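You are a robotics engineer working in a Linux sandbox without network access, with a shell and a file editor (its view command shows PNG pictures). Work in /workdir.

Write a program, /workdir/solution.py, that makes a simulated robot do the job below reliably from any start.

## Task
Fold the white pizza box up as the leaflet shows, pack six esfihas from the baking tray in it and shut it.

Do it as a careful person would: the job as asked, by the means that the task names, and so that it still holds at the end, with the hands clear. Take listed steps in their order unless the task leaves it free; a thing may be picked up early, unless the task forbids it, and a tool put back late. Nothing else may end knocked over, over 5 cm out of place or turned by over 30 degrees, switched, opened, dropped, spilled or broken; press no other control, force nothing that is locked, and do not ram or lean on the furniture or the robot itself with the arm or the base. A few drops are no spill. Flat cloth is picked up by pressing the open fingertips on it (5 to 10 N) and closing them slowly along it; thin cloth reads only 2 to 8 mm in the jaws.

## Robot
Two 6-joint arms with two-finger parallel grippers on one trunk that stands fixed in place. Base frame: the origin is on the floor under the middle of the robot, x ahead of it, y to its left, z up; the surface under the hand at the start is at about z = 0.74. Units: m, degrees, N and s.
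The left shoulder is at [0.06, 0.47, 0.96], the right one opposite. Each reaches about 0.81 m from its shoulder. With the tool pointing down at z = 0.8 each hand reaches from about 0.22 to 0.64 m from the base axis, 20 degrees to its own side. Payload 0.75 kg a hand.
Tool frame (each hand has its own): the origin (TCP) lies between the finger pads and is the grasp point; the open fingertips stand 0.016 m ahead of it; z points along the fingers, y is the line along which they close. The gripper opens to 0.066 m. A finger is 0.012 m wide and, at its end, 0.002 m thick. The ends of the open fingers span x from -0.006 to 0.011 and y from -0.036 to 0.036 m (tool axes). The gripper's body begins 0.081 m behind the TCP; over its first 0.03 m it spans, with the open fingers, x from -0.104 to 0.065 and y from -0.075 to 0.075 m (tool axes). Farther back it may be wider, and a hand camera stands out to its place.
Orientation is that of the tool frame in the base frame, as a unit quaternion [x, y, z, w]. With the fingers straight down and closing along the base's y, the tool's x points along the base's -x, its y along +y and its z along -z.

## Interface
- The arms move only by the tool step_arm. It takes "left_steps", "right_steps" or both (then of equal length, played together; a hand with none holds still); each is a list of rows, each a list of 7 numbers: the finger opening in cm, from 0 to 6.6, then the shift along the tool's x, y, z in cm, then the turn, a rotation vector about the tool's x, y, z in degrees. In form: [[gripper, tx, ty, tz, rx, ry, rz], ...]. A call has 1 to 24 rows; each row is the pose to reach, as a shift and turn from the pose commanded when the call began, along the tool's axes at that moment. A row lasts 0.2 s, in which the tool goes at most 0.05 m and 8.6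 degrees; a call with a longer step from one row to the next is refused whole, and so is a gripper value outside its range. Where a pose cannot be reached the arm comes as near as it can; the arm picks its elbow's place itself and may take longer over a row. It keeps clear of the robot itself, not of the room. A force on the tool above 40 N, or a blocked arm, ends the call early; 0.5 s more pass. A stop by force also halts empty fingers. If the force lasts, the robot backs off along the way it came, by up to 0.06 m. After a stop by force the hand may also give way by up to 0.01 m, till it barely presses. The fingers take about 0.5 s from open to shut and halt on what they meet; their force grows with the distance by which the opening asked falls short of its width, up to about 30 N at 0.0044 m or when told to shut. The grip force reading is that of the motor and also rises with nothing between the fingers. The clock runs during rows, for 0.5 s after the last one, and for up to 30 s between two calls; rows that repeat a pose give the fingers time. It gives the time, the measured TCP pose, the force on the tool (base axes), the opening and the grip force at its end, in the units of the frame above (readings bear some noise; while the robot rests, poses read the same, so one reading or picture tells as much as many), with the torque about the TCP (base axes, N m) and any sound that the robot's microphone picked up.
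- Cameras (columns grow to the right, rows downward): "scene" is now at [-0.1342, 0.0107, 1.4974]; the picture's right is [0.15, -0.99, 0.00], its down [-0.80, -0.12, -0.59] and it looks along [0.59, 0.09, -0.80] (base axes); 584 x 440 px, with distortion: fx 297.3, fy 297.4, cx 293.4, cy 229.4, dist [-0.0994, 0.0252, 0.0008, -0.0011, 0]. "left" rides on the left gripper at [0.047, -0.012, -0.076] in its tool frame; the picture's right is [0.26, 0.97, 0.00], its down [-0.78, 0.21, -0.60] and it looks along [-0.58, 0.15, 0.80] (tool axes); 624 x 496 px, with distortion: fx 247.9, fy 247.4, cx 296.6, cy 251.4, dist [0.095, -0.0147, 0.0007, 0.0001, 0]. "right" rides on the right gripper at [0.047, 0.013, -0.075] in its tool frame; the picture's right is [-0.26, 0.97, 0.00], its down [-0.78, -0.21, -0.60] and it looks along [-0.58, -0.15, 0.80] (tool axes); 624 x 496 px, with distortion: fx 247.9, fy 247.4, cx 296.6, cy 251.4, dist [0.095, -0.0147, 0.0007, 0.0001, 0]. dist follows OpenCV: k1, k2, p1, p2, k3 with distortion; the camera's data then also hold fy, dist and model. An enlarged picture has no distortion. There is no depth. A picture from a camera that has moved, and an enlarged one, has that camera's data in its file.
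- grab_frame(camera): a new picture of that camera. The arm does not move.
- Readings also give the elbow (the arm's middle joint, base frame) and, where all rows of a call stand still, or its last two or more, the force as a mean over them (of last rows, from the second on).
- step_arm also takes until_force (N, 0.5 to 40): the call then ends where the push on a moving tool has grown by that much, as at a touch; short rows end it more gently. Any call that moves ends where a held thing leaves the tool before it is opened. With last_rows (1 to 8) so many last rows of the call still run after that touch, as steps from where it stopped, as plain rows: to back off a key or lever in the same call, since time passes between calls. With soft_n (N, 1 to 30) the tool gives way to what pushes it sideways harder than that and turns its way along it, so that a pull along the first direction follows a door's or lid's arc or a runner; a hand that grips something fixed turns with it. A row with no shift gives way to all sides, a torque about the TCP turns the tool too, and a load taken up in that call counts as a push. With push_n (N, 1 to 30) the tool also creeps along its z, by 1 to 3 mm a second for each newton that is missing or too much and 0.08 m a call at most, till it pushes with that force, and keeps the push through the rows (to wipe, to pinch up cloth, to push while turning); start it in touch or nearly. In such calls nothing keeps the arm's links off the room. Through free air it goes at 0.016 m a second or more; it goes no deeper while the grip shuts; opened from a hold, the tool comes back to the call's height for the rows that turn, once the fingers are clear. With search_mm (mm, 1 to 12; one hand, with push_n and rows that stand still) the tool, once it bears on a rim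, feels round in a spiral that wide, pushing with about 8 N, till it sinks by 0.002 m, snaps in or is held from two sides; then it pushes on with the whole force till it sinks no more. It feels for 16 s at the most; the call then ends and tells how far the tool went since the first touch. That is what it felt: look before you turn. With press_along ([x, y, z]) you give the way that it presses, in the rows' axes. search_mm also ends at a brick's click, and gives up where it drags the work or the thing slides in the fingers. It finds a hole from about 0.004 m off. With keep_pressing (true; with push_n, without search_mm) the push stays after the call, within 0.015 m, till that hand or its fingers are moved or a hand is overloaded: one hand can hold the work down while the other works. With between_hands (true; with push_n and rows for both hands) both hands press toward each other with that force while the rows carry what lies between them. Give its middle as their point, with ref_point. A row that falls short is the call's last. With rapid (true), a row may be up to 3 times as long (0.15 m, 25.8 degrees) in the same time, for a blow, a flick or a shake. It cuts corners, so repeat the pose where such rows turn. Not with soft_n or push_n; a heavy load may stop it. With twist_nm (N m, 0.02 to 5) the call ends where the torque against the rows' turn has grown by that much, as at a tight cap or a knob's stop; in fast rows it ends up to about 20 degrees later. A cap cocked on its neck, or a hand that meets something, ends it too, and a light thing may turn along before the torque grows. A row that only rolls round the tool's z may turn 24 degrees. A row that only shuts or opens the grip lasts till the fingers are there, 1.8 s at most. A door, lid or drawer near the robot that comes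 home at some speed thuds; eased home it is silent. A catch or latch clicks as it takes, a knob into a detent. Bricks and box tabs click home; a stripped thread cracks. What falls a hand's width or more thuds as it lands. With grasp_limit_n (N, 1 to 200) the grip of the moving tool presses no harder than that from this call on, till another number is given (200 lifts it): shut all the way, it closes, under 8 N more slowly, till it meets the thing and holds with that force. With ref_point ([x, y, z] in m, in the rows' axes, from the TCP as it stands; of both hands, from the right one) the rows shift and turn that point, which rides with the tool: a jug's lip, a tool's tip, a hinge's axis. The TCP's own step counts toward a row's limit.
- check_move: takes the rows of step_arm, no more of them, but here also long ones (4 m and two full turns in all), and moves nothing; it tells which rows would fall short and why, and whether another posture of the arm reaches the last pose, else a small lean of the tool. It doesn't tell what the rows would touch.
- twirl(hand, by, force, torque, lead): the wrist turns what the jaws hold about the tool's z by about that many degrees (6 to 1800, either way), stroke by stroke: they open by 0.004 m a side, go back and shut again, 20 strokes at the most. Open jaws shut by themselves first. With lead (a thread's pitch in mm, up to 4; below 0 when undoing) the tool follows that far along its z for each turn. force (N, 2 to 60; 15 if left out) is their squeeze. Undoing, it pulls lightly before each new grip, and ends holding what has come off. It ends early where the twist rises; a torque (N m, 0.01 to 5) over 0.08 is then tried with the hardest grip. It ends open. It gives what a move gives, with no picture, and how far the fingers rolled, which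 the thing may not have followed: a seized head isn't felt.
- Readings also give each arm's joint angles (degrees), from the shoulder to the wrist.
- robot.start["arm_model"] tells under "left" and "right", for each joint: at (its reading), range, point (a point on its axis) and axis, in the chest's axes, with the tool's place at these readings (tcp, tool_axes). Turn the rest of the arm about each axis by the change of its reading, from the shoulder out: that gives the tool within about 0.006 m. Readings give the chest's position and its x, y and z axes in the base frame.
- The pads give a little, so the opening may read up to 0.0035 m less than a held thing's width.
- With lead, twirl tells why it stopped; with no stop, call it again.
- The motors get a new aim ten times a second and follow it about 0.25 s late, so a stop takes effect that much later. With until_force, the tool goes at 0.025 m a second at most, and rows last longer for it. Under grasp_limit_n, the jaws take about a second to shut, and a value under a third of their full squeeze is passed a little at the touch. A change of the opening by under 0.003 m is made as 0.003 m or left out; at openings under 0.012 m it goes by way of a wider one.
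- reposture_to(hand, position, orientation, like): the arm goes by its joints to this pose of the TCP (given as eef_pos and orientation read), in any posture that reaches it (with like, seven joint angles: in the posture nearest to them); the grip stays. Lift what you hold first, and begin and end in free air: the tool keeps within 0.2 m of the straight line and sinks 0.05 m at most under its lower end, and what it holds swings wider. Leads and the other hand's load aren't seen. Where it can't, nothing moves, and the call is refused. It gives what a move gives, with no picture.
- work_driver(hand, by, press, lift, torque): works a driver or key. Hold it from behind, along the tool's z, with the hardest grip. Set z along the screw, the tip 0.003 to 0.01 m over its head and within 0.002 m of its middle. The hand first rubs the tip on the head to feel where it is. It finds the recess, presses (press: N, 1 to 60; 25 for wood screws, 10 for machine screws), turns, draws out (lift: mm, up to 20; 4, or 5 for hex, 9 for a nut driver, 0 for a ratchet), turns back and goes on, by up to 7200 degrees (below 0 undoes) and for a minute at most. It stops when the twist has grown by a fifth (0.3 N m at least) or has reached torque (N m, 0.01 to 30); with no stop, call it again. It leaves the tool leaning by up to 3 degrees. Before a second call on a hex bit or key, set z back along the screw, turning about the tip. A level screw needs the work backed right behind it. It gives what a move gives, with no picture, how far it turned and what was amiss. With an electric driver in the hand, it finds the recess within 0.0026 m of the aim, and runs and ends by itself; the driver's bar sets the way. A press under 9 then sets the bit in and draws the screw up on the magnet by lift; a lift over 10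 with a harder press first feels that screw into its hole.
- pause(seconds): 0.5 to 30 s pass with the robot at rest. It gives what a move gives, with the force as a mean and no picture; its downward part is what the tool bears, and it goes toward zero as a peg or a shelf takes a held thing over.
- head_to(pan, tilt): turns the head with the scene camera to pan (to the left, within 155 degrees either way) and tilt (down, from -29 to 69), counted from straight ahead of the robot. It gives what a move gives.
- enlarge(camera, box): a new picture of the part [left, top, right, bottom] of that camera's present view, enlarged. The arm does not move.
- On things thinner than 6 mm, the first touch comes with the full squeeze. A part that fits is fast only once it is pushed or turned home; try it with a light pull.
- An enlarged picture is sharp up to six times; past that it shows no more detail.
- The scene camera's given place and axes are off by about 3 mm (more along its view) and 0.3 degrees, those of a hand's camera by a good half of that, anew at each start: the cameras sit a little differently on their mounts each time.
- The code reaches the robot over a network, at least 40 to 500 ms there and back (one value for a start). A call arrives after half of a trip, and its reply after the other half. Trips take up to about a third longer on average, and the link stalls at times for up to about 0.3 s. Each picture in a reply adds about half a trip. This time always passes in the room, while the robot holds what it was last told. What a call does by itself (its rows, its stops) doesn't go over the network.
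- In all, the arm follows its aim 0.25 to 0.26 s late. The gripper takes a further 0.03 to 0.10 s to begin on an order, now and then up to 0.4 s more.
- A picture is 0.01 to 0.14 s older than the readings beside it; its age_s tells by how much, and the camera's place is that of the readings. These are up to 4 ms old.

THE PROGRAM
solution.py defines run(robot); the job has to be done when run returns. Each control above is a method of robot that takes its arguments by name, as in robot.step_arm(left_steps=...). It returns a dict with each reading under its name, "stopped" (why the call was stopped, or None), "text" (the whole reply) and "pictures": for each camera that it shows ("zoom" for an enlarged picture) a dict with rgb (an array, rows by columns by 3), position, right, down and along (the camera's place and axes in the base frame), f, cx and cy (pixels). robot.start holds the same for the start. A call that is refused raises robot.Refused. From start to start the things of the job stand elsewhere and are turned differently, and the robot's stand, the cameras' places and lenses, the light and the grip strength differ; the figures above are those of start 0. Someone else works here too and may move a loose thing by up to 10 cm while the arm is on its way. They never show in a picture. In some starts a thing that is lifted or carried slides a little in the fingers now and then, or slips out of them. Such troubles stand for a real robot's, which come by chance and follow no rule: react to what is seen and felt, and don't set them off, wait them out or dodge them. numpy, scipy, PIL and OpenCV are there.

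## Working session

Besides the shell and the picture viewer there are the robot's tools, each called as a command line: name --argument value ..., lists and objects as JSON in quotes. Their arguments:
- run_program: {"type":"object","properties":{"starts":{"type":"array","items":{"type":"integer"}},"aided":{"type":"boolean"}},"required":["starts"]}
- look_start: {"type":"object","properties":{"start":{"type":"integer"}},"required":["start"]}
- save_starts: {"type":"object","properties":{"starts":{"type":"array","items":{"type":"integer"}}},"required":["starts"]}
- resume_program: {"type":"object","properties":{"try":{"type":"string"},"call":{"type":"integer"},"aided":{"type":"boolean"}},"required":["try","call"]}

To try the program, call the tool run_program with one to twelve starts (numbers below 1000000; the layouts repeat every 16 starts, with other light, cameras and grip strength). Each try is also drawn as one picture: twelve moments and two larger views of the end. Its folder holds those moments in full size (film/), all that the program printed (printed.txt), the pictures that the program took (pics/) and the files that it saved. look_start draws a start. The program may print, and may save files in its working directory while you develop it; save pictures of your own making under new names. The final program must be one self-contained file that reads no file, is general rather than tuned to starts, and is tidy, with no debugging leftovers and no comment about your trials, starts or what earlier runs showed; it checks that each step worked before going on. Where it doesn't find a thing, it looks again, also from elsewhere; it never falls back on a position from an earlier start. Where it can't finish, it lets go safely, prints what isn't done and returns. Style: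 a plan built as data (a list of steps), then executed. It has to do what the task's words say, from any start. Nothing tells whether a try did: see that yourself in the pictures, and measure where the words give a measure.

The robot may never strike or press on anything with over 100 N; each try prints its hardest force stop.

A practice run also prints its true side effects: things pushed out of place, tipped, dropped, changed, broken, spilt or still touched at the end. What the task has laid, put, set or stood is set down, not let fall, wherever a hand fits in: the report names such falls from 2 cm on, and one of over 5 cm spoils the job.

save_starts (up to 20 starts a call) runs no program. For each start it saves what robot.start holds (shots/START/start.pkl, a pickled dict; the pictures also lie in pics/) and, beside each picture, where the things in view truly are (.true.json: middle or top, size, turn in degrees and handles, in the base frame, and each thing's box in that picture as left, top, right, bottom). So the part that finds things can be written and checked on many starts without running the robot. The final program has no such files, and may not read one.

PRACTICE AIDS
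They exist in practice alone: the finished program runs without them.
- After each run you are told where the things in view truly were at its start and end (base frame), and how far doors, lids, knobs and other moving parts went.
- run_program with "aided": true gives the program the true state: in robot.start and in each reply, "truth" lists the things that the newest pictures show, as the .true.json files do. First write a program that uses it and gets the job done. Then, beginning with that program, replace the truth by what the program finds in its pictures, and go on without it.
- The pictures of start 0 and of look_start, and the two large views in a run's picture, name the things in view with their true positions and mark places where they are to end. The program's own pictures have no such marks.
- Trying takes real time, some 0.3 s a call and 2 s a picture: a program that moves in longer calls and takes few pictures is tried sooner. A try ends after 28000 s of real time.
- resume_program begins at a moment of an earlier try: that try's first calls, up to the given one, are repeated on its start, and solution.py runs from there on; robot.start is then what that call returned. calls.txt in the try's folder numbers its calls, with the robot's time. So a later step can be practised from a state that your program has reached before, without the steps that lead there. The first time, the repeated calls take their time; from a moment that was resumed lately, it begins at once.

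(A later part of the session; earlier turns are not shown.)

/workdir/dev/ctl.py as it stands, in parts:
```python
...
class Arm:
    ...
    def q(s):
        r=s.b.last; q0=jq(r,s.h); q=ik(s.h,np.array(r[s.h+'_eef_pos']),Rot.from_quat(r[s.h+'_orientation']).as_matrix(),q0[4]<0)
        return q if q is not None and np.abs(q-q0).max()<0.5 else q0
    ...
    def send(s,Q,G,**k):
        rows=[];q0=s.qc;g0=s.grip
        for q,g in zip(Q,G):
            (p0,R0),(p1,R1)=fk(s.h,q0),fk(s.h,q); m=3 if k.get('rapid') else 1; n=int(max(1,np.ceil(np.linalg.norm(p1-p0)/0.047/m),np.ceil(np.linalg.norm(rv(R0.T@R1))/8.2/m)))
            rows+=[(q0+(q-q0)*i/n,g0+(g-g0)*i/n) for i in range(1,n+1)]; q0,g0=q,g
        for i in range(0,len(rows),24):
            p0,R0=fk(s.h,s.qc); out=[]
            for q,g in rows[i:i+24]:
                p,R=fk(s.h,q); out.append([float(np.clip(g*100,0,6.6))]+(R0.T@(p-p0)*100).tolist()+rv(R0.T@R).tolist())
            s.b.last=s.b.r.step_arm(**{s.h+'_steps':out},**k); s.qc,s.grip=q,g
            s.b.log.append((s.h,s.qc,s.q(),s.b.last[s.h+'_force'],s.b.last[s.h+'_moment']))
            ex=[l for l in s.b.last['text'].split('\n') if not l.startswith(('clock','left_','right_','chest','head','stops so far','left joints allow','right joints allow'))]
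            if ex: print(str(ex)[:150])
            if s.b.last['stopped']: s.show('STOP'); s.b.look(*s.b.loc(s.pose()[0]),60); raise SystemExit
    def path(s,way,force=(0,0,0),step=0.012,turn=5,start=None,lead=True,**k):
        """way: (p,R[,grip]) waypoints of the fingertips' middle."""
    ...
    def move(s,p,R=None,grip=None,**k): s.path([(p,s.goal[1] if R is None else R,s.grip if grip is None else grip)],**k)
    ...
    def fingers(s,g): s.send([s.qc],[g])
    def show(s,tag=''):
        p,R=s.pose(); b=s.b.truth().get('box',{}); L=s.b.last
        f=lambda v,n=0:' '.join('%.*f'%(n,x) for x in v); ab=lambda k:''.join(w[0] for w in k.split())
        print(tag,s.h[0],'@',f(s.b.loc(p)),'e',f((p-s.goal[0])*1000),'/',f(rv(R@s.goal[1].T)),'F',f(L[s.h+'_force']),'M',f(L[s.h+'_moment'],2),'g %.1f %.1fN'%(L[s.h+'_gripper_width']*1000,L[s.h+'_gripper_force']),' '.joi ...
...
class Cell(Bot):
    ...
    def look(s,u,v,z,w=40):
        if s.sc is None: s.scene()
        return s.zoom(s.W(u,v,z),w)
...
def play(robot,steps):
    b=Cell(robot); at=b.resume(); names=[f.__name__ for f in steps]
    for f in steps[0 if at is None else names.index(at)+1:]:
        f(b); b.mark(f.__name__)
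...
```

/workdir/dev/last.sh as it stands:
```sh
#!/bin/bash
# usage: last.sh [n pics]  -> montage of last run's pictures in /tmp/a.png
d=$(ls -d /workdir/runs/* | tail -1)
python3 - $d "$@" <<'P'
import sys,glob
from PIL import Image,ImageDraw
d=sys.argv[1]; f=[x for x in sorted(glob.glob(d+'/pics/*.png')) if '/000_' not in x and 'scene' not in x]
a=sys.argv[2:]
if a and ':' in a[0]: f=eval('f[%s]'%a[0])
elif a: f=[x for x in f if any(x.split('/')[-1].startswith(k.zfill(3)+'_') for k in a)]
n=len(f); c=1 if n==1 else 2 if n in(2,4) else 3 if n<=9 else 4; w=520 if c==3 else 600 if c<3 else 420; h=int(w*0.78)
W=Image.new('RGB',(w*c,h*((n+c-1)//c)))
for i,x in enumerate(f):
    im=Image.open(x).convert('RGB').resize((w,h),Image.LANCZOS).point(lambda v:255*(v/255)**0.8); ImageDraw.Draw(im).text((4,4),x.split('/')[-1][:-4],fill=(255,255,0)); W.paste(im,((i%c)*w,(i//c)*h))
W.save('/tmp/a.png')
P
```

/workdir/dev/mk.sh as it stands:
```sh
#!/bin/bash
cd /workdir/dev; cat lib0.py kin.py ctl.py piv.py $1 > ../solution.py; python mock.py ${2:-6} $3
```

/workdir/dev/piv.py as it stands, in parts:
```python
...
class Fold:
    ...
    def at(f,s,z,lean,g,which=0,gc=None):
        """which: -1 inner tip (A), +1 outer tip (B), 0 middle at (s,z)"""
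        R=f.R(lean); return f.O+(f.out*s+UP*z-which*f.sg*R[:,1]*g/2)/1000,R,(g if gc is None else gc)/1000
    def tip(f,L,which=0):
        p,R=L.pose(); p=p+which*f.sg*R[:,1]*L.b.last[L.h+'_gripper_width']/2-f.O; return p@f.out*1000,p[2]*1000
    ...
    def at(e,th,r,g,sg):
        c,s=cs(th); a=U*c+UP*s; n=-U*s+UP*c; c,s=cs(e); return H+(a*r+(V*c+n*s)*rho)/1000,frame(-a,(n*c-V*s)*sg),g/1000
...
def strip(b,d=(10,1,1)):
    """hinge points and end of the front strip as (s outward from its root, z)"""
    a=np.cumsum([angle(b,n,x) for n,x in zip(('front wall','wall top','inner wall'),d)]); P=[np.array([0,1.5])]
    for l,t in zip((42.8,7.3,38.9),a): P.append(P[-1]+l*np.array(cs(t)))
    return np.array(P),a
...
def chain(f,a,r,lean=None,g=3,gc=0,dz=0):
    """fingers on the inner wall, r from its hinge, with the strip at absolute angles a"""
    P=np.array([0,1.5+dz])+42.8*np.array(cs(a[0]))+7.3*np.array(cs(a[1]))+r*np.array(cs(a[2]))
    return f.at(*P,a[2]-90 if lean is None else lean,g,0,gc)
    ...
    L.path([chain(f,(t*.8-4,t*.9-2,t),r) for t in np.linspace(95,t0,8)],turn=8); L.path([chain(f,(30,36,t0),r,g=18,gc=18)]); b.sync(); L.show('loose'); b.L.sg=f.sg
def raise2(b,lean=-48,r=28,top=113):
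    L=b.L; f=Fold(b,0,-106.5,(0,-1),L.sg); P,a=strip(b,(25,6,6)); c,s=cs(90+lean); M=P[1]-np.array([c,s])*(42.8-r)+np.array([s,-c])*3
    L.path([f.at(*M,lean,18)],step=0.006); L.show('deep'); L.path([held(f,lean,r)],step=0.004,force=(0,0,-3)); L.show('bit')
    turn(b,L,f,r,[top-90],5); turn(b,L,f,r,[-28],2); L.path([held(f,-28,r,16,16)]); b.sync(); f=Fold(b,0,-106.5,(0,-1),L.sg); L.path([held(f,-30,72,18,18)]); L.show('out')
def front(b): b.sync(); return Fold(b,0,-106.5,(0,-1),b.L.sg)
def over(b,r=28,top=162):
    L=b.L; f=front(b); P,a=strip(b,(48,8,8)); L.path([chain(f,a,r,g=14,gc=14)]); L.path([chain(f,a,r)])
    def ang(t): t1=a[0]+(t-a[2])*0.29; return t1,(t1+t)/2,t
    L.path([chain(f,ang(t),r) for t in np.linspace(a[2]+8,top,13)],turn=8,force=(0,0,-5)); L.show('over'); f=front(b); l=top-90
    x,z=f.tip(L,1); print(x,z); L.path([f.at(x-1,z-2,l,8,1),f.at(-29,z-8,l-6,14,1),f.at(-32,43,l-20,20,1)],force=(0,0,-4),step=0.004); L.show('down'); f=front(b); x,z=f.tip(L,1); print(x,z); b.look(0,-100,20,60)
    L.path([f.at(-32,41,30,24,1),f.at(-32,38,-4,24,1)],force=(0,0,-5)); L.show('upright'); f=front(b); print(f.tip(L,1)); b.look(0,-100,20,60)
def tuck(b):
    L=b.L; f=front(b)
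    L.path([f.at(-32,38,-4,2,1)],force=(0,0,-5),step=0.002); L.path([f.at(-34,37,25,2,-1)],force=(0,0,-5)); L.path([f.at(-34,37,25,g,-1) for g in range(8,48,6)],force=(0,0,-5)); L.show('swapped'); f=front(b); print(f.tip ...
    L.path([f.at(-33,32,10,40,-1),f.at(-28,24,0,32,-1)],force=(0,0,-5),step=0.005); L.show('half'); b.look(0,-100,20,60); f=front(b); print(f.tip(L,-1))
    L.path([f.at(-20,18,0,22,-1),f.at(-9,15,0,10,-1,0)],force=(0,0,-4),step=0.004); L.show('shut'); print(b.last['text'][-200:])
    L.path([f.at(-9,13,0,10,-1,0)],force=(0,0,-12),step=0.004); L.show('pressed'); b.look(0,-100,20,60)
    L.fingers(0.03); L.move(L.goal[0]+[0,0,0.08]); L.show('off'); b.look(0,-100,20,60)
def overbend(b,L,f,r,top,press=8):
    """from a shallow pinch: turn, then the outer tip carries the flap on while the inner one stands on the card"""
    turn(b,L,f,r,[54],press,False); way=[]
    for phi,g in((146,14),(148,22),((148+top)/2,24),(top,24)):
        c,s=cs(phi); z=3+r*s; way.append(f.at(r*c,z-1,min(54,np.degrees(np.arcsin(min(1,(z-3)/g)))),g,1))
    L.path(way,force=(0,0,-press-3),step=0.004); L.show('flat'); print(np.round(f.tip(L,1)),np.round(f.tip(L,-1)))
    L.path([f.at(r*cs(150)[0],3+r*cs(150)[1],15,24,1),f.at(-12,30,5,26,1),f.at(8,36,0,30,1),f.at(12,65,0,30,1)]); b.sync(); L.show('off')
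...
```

resume_program --try "041_start6" --call 205 --aided true

```text
start 6: the program ran to its end; ended at 557 s after 101 calls; force stops 0; side effects: esfiha box front is still touched; esfiha box inner is still touched; picture: runs/042_start6/film.png
truly, at the start (base frame, m): white pizza box middle [0.413, 0.142, 0.741], turned 1.0 degrees; esfiha middle [0.474, -0.345, 0.753], turned 1.0 degrees; white pizza box inside top [0.412, 0.144, 0.743], turned 1.0 degrees; esfiha middle [0.397, -0.318, 0.753], turned 51.0 degrees; esfiha middle [0.502, -0.268, 0.753], turned -99.0 degrees; esfiha middle [0.452, -0.163, 0.753], turned -149.0 degrees; esfiha middle [0.424, -0.24, 0.753], turned -49.0 degrees; esfiha middle [0.529, -0.19, 0.753], turned 161.0 degrees; white pizza box front wall middle [0.415, 0.014, 0.741], turned to -0.0 degrees (shut 90.0, open 0.0); white pizza box left front ear middle [0.292, 0.01, 0.741], turned to 0.0 degrees (shut 90.0, open 0.0); white pizza box wall top middle [0.416, -0.011, 0.741], turned to 0.0 degrees (shut 90.0, open 0.0); white pizza box inner wall middle [0.416, -0.035, 0.741], turned to 0.0 degrees (shut 90.0, open 0.0); white pizza box left side middle [0.289, 0.14, 0.741], turned to 0.0 degrees (shut 90.0, open 0.0); white pizza box right front ear middle [0.538, 0.014, 0.741], turned to 0.0 degrees (shut 90.0, open 0.0); white pizza box right side middle [0.536, 0.145, 0.741], turned to 0.0 degrees (shut 90.0, open 0.0); baking tray middle [0.463, -0.254, 0.744], turned 161.0 degrees
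truly, at the end (base frame, m): white pizza box middle [0.318, 0.327, 0.742], turned -8.0 degrees; esfiha middle [0.474, -0.345, 0.753], turned 1.0 degrees; white pizza box inside top [0.319, 0.329, 0.743], turned -8.0 degrees; esfiha middle [0.397, -0.318, 0.753], turned 51.0 degrees; esfiha middle [0.502, -0.268, 0.753], turned -99.0 degrees; esfiha middle [0.452, -0.163, 0.753], turned -149.0 degrees; esfiha middle [0.424, -0.24, 0.753], turned -49.0 degrees; esfiha middle [0.529, -0.19, 0.753], turned 161.0 degrees; white pizza box inner wall middle [0.305, 0.237, 0.774], turned to 98.9 degrees (shut 90.0, open 0.0); white pizza box front wall middle [0.303, 0.22, 0.763], turned to 85.6 degrees (shut 90.0, open 0.0); white pizza box wall top middle [0.303, 0.22, 0.787], turned to 41.9 degrees (shut 90.0, open 0.0); white pizza box right front ear middle [0.378, 0.214, 0.764], turned to 89.1 degrees (shut 90.0, open 0.0); white pizza box left front ear middle [0.229, 0.235, 0.764], turned to 89.1 degrees (shut 90.0, open 0.0); white pizza box right side middle [0.42, 0.312, 0.763], turned to 87.7 degrees (shut 90.0, open 0.0); white pizza box left side middle [0.217, 0.341, 0.763], turned to 87.7 degrees (shut 90.0, open 0.0); white pizza box right back ear middle [0.412, 0.424, 0.764], turned to 75.3 degrees (shut 90.0, open 0.0)
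truly, parts that move: white pizza box front wall turns from 90 (shut) to 0 (open) degrees: -0 at the start, -0 to 100.9 on the way, 85.6 at the end; white pizza box left front ear turns from 90 (shut) to 0 (open) degrees: 0 at the start, -25.3 to 145.8 on the way, 89.1 at the end; white pizza box wall top turns from 90 (shut) to 0 (open) degrees: 0 at the start, 0 to 64.7 on the way, 41.9 at the end; white pizza box inner wall turns from 90 (shut) to 0 (open) degrees: 0 at the start, 0 to 115.1 on the way, 98.9 at the end; white pizza box left side turns from 90 (shut) to 0 (open) degrees: 0 at the start, 0 to 148.1 on the way, 87.7 at the end; white pizza box right front ear turns from 90 (shut) to 0 (open) degrees: 0 at the start, -16.8 to 147.8 on the way, 89.1 at the end; white pizza box right side turns from 90 (shut) to 0 (open) degrees: 0 at the start, 0 to 144 on the way, 87.7 at the end; white pizza box right back ear turns from 90 (shut) to 0 (open) degrees: 2.1 at the start, -18.4 to 144.9 on the way, 75.3 at the end
be=75 box 318 355 742 -9.0  
bit l @ -1 -128 17 e -1 -0 -3 / -0 0 -0 F 2 -7 -5 M 0.12 -0.03 0.22 g 2.3 20.8N wt=6 fw=40 iw=5 lfe=76 rfe=75 ls=80 rs=78 rbe=76 box 319 356 742 -9.0  
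turn 23 l @ -3 -94 26 e -3 2 -1 / 1 0 -1 F -0 1 9 M 0.41 -0.13 -0.05 g 4.0 20.9N wt=8 fw=101 iw=5 lfe=143 rfe=148 rs=74 ls=72 rbe=76 box 322 362 741 -10.0  
turn -28 l @ -2 -120 26 e -2 0 -1 / -0 0 0 F -3 4 2 M -0.04 0.16 0.03 g 2.0 20.8N wt=5 fw=60 iw=5 rfe=80 lfe=79 rs=73 ls=72 rbe=76 box 318 356 743 -9.0 1 
out l @ -0 -142 65 e -0 0 1 / -0 0 0 F 1 1 -5 M -0.06 -0.08 0.02 g 19.1 0.5N iw=5 wt=5 fw=52 rfe=80 lfe=79 rs=73 ls=72 rbe=76 box 319 358 742 -9.0  
MARK raiseB clock 526.1
over l @ -1 -80 56 e -0 3 -2 / 1 -0 0 F -3 1 8 M 0.09 0.21 -0.12 g 2.0 20.7N iw=30 wt=55 fw=74 rfe=95 lfe=96 rs=73 ls=72 rbe=76 box 321 360 741 -9.0  
-23.72477988485255 57.274230286248894
down l @ 2 -68 40 e 2 -0 5 / -1 -0 0 F 0 3 10 M -0.44 0.12 -0.14 g 22.1 5.0N iw=30 wt=55 fw=93 rfe=116 lfe=117 rs=81 ls=81 rbe=76 box 323 354 741 -9.0  
-37.26217384268909 48.492693043482696
upright l @ 5 -65 48 e 5 -3 9 / -1 -1 0 F -8 6 28 M -0.29 0.31 0.00 g 23.8 0.0N iw=36 wt=56 fw=92 rfe=117 lfe=118 rs=84 ls=84 rbe=76 box 325 350 741 -8.0  
(np.float64(-33.70532329928199), np.float64(47.238691026372905))
MARK overA clock 540.2
swapped l @ 2 -89 50 e 3 3 3 / -0 -0 0 F -3 6 6 M 0.14 0.08 -0.06 g 43.9 0.0N iw=55 wt=49 fw=92 rfe=115 lfe=116 rs=88 ls=88 rbe=75 box 326 345 741 -8.0  
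(np.float64(-42.45949180032793), np.float64(40.262397677848895))
half l @ 2 -113 37 e -1 -19 13 / -2 -1 -0 F -10 -2 29 M -0.33 0.38 0.15 g 33.7 2.9N iw=76 wt=60 fw=86 rfe=89 lfe=89 rs=86 ls=86 rbe=75 box 323 333 784 -8.0 24 
(np.float64(-22.474825396323816), np.float64(36.735842888241386))
shut l @ 3 -99 16 e 3 3 1 / 0 -0 0 F -2 6 10 M 0.17 0.17 -0.11 g 11.2 15.0N iw=112 fw=90 wt=63 rfe=90 lfe=90 rs=87 ls=87 rbe=75 box 323 338 741 -8.0  
t joints allow a turn about the tool's z of: [200.0, -140.0]
chest position: [-0.0002, -0.0, 0.9599]
chest axes: [[1.0, 0.0, 0.0001], [0.0, 1.0, 0.0], [-0.0001, 0.0, 1.0]]
head pan, tilt: [-3.6, 44.5]
pressed l @ 3 -100 15 e 3 3 2 / 0 -0 0 F -2 6 23 M 0.23 0.14 -0.06 g 8.3 19.3N iw=115 fw=90 wt=65 rfe=90 lfe=90 rs=88 ls=88 rbe=75 box 323 338 742 -8.0  
['stopped in row 1 (left hand): the held thing left the tool; the commanded pose is now the measured one']
STOP l @ -3 -101 6 e -3 2 -87 / 1 1 0 F 2 1 1 M -0.07 -0.07 -0.08 g 31.4 2.4N iw=99 fw=86 wt=42 rfe=89 lfe=89 rs=88 ls=88 rbe=75 box 319 327 742 -8.0
```

```bash
cd /workdir; grep -v choose runs/042_start6/printed.txt | head -19 | cut -c1-170; tail -32 runs/042_start6/calls.txt | tr '\n' ';' | sed 's/step_arm//g'; dev/last.sh -4:
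```

```text
ear off l @ -68 -110 72 e -0 -0 1 / -0 0 0 F 0 0 -3 M 0.00 -0.07 -0.03 g 15.8 0.1N lfe=76 ls=85 rfe=-4 rs=83 lbe=-3 box 399 189 742 12.0  
shifted l @ -111 2 67 e 1 -0 -0 / 0 0 -0 F 1 0 -4 M -0.03 -0.07 0.05 g 26.1 0.0N ls=82 lfe=76 lbe=-3 rs=83 box 431 170 742 1.0  
ear off l @ -71 105 72 e -1 1 -1 / 0 -0 0 F -1 0 -3 M 0.05 -0.09 0.04 g 15.8 0.0N lbe=76 ls=83 rbe=-2 rs=83 lfe=76 box 426 169 742 -1.0  
shifted l @ 110 52 68 e -1 0 -0 / 0 -0 0 F -0 -0 -4 M 0.05 -0.10 -0.08 g 26.1 0.2N rs=82 rbe=-2 rfe=-4 lbe=75 ls=83 box 340 248 742 0.0  
ear off l @ 73 -110 74 e -0 0 1 / 0 0 0 F 0 -0 -4 M -0.09 0.00 -0.04 g 15.8 0.1N rfe=76 rs=83 lfe=76 ls=83 rbe=-2 box 344 256 742 -3.0  
ear off l @ 70 106 72 e -1 0 0 / 0 -0 -0 F 0 -1 -4 M -0.04 0.00 -0.07 g 15.8 0.0N rbe=76 rs=82 lbe=75 ls=83 rfe=76 box 343 256 742 -3.0  
MARK ears clock 464.4
pitch 22 l @ -75 -107 12 e 2 0 -1 / -1 -0 0 F -2 6 9 M -0.30 0.07 -0.12 g 3.0 21.0N lfe=90 fw=15 ls=92 rfe=75 rs=82 lbe=75 box 343 253 769 -3.0 15 
pitch 44 l @ -74 -113 10 e 2 -2 -2 / -1 -0 -0 F -2 8 13 M -0.17 0.22 -0.13 g 3.0 20.5N lfe=88 fw=38 ls=92 rfe=76 rs=82 lbe=75 box 342 235 806 -3.0 38 
off l @ -75 -107 76 e -1 2 1 / 0 0 0 F 1 1 -4 M -0.05 -0.06 -0.03 g 20.1 0.0N lfe=76 fw=16 ls=85 rfe=75 rs=82 lbe=75 box 339 260 742 -2.0  
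MARK pitchF clock 482.2
shifted l @ 112 49 68 e -0 -0 -0 / 0 -0 -0 F -1 -1 -4 M -0.09 -0.10 0.00 g 26.1 0.1N rs=82 rbe=76 rfe=75 lbe=75 fw=15 ls=85 box 320 349 741 -9.0  
up l @ -0 -110 66 e -0 2 -0 / 0 -0 -0 F 5 -4 -2 M 0.29 0.04 0.00 g 2.6 21.4N iw=21 wt=22 fw=56 rfe=80 lfe=81 rs=78 ls=80 rbe=76 box 325 367 743 -10.0 1 
loose l @ 2 -167 37 e -1 0 -1 / 0 0 0 F -5 6 1 M -0.16 -0.05 0.07 g 18.2 0.0N iw=7 wt=8 fw=26 rfe=76 lfe=76 rs=78 ls=80 rbe=76 box 318 355 742 -9.0  
MARK raiseA clock 512.7
deep l @ -1 -135 8 e -1 1 1 / 0 0 0 F 1 -1 2 M 0.05 0.15 0.04 g 18.2 0.0N wt=8 fw=26 iw=7 lfe=76 rfe=76 ls=80 rs=78 lbe=75 box 318 355 742 -9.0  
bit l @ -1 -128 17 e -1 -0 -3 / -0 0 -0 F 2 -7 -5 M 0.12 -0.03 0.22 g 2.3 20.8N wt=6 fw=40 iw=5 lfe=76 rfe=75 ls=80 rs=78 rbe=76 box 319 356 742 -9.0  
turn 23 l @ -3 -94 26 e -3 2 -1 / 1 0 -1 F -0 1 9 M 0.41 -0.13 -0.05 g 4.0 20.9N wt=8 fw=101 iw=5 lfe=143 rfe=148 rs=74 ls=72 rbe=76 box 322 362 741 -10.0  
turn -28 l @ -2 -120 26 e -2 0 -1 / -0 0 0 F -3 4 2 M -0.04 0.16 0.03 g 2.0 20.8N wt=5 fw=60 iw=5 rfe=80 lfe=79 rs=73 ls=72 rbe=76 box 318 356 743 -9.0 1 
275 500.9 s ;276 501.8 s ;277 503.8 s ;278 505.3 s ;279 508.3 s ;280 511.1 s ;281 512.7 s ;282 515.3 s ;283 517.0 s ;284 520.2 s ;285 522.7 s ;286 523.9 s ;287 526.1 s ;288 526.4 s enlarge;289 528.1 s ;290 529.3 s ;291 533.0 s ;292 536.4 s ;293 536.6 s enlarge;294 540.2 s ;295 540.4 s enlarge;296 543.7 s ;297 545.8 s ;298 548.2 s ;299 550.4 s ;300 550.6 s enlarge;301 553.1 s ;302 554.2 s ;303 554.4 s enlarge;304 556.4 s ;305 557.0 s ;306 557.2 s enlarge;
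```

View /tmp/a.png

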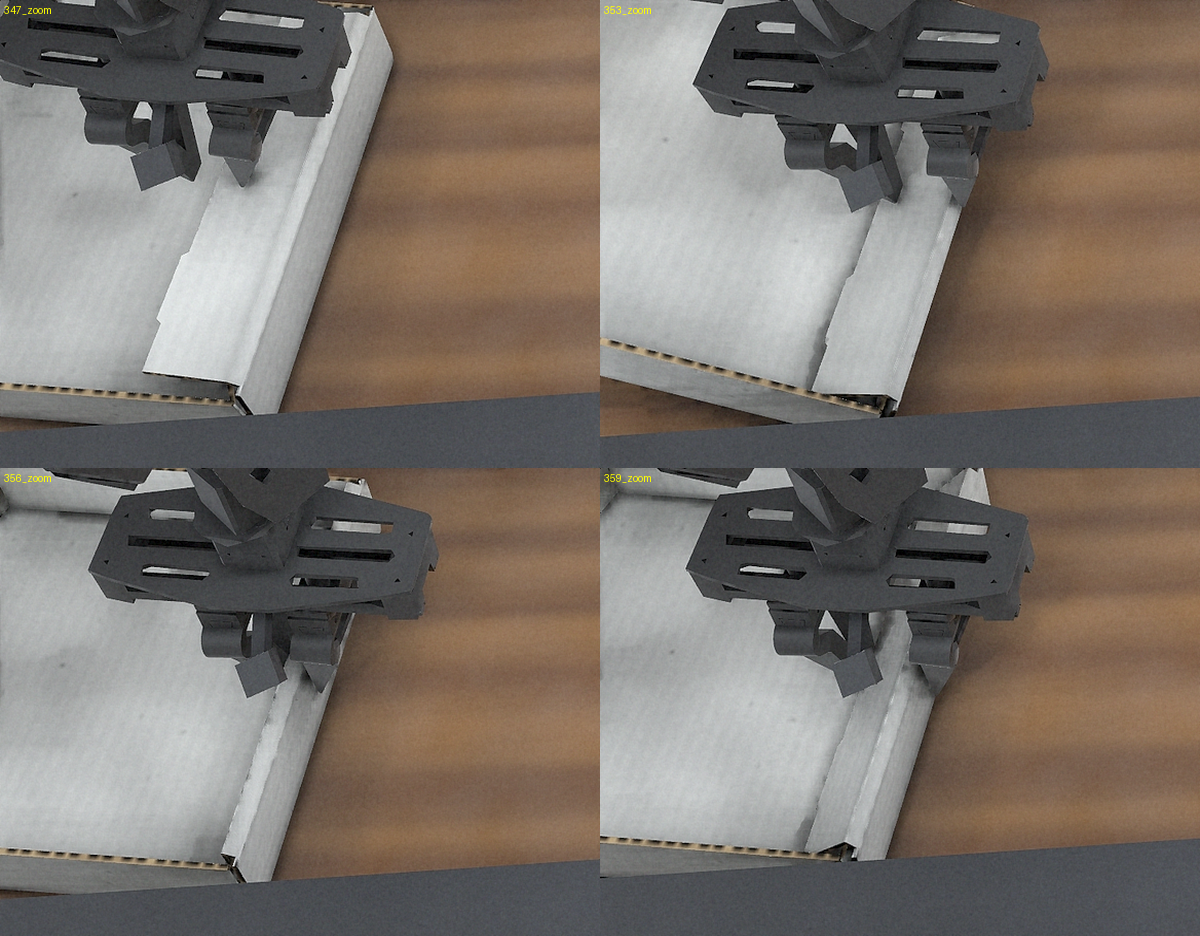

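```bash
cd /workdir/dev
python - <<'E'
s=open('piv.py').read()
a=s.index("def over("); z=s.index("def overbend(")
s=s[:a]+'''def over(b,r=28,top=162):
    L=b.L; f=front(b); P,a=strip(b,(48,8,8)); L.path([chain(f,a,r,g=14,gc=14)]); L.path([chain(f,a,r)])
    def ang(t): t1=a[0]+(t-a[2])*0.27; return t1,t1+(t-t1)*0.62,t
    L.path([chain(f,ang(t),r) for t in np.linspace(a[2]+8,top,13)],turn=8,force=(0,0,-5)); L.show('over'); f=front(b); l=top-90
    x,z=f.tip(L,1); print(x,z); L.path([f.at(x,z-2,l,8,1),f.at(x-1,z-8,l-6,14,1),f.at(x-1,43,l-20,20,1)],force=(0,0,-4),step=0.004); L.show('down'); f=front(b); x,z=f.tip(L,1); print(x,z); b.look(0,-100,20,60)
    L.path([f.at(-25,41,30,24,1),f.at(-25,39,-4,24,1)],force=(0,0,-5)); L.show('upright'); f=front(b); print(f.tip(L,1)); b.look(0,-100,20,60)
def tuck(b):
    L=b.L; f=front(b)
    L.path([f.at(-26,38,-4,2,1)],force=(0,0,-5),step=0.002); L.path([f.at(-28,37,22,2,-1)],force=(0,0,-5)); L.show('closed'); L.path([f.at(-28,37,22,g,-1) for g in range(8,54,6)],force=(0,0,-5)); L.show('swapped'); f=front(b); print(f.tip(L,-1))
    L.path([f.at(-30,36,6,48,-1),f.at(-29,33,0,36,-1),f.at(-26,26,0,29,-1)],force=(0,0,-4),step=0.005); L.show('half'); b.look(0,-100,20,60); f=front(b); print(f.tip(L,-1))
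    L.path([f.at(-20,20,0,22,-1),f.at(-9,16,0,10,-1,6)],force=(0,0,-4),step=0.004); L.show('shut')
    L.path([f.at(-9,9,0,10,-1,6)],force=(0,0,-12),step=0.004); L.show('pressed'); b.look(0,-100,20,60)
    L.fingers(0.02); L.show('open'); L.fingers(0.04); L.move(L.goal[0]+[0,0,0.08]); L.show('off'); b.look(0,-100,20,60)
'''+s[z:]
s=s.replace("r=28,top=113","r=28,top=103")
open('piv.py','w').write(s)
s=open('ctl.py').read()
s=s.replace("if s.b.last['stopped']: s.show('STOP')","if s.b.last['stopped'] and 'left the tool' in s.b.last['stopped']: s.qc=s.q(); return s.send([q for q,g in rows[i:][-1:]],[rows[-1][1]])\n            if s.b.last['stopped']: s.show('STOP')")
open('ctl.py','w').write(s)
E
cat > e19.py <<'E'
def raiseA(b): b.L.sg=1
def raiseB(b): b.look(0,-100,20,60); raise2(b)
def overA(b): over(b)
def tuckA(b): tuck(b)
def run(robot): play(robot,[raiseA,raiseB,overA,tuckA])
E
./mk.sh e19.py 6 .318,.355,-9 | tail -2 | cut -c1-100
```

```text
ValueError: limit [0.32061334 0.14093884 0.84703763] [ 67.18183725  29.78636625  93.78384356 -31.036
```

```bash
cd /workdir; ls dev; wc -l dev/*.py
```

```text
an2.py
an3.py
cal0.py
ctl.py
e1.py
e10.py
e11.py
e12.py
e13.py
e14.py
e15.py
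e16.py
e17.py
e18.py
e19.py
e2.py
e3.py
e4.py
e5.py
e6.py
e7.py
e8.py
e9.py
fit0.py
kin.py
last.sh
lib0.py
map1.py
mk.sh
mock.py
piv.py
tips.py
tips2.py
top.py
util.py
   24 dev/an2.py
   12 dev/an3.py
   19 dev/cal0.py
  133 dev/ctl.py
   19 dev/e1.py
   18 dev/e10.py
   20 dev/e11.py
   22 dev/e12.py
   28 dev/e13.py
    6 dev/e14.py
    8 dev/e15.py
    7 dev/e16.py
    5 dev/e17.py
    4 dev/e18.py
    5 dev/e19.py
   16 dev/e2.py
   23 dev/e3.py
   24 dev/e4.py
   15 dev/e5.py
   21 dev/e6.py
   23 dev/e7.py
   27 dev/e8.py
   22 dev/e9.py
   51 dev/fit0.py
   24 dev/kin.py
   37 dev/lib0.py
   25 dev/map1.py
   40 dev/mock.py
  164 dev/piv.py
   16 dev/tips.py
   18 dev/tips2.py
   14 dev/top.py
   19 dev/util.py
  909 total
```

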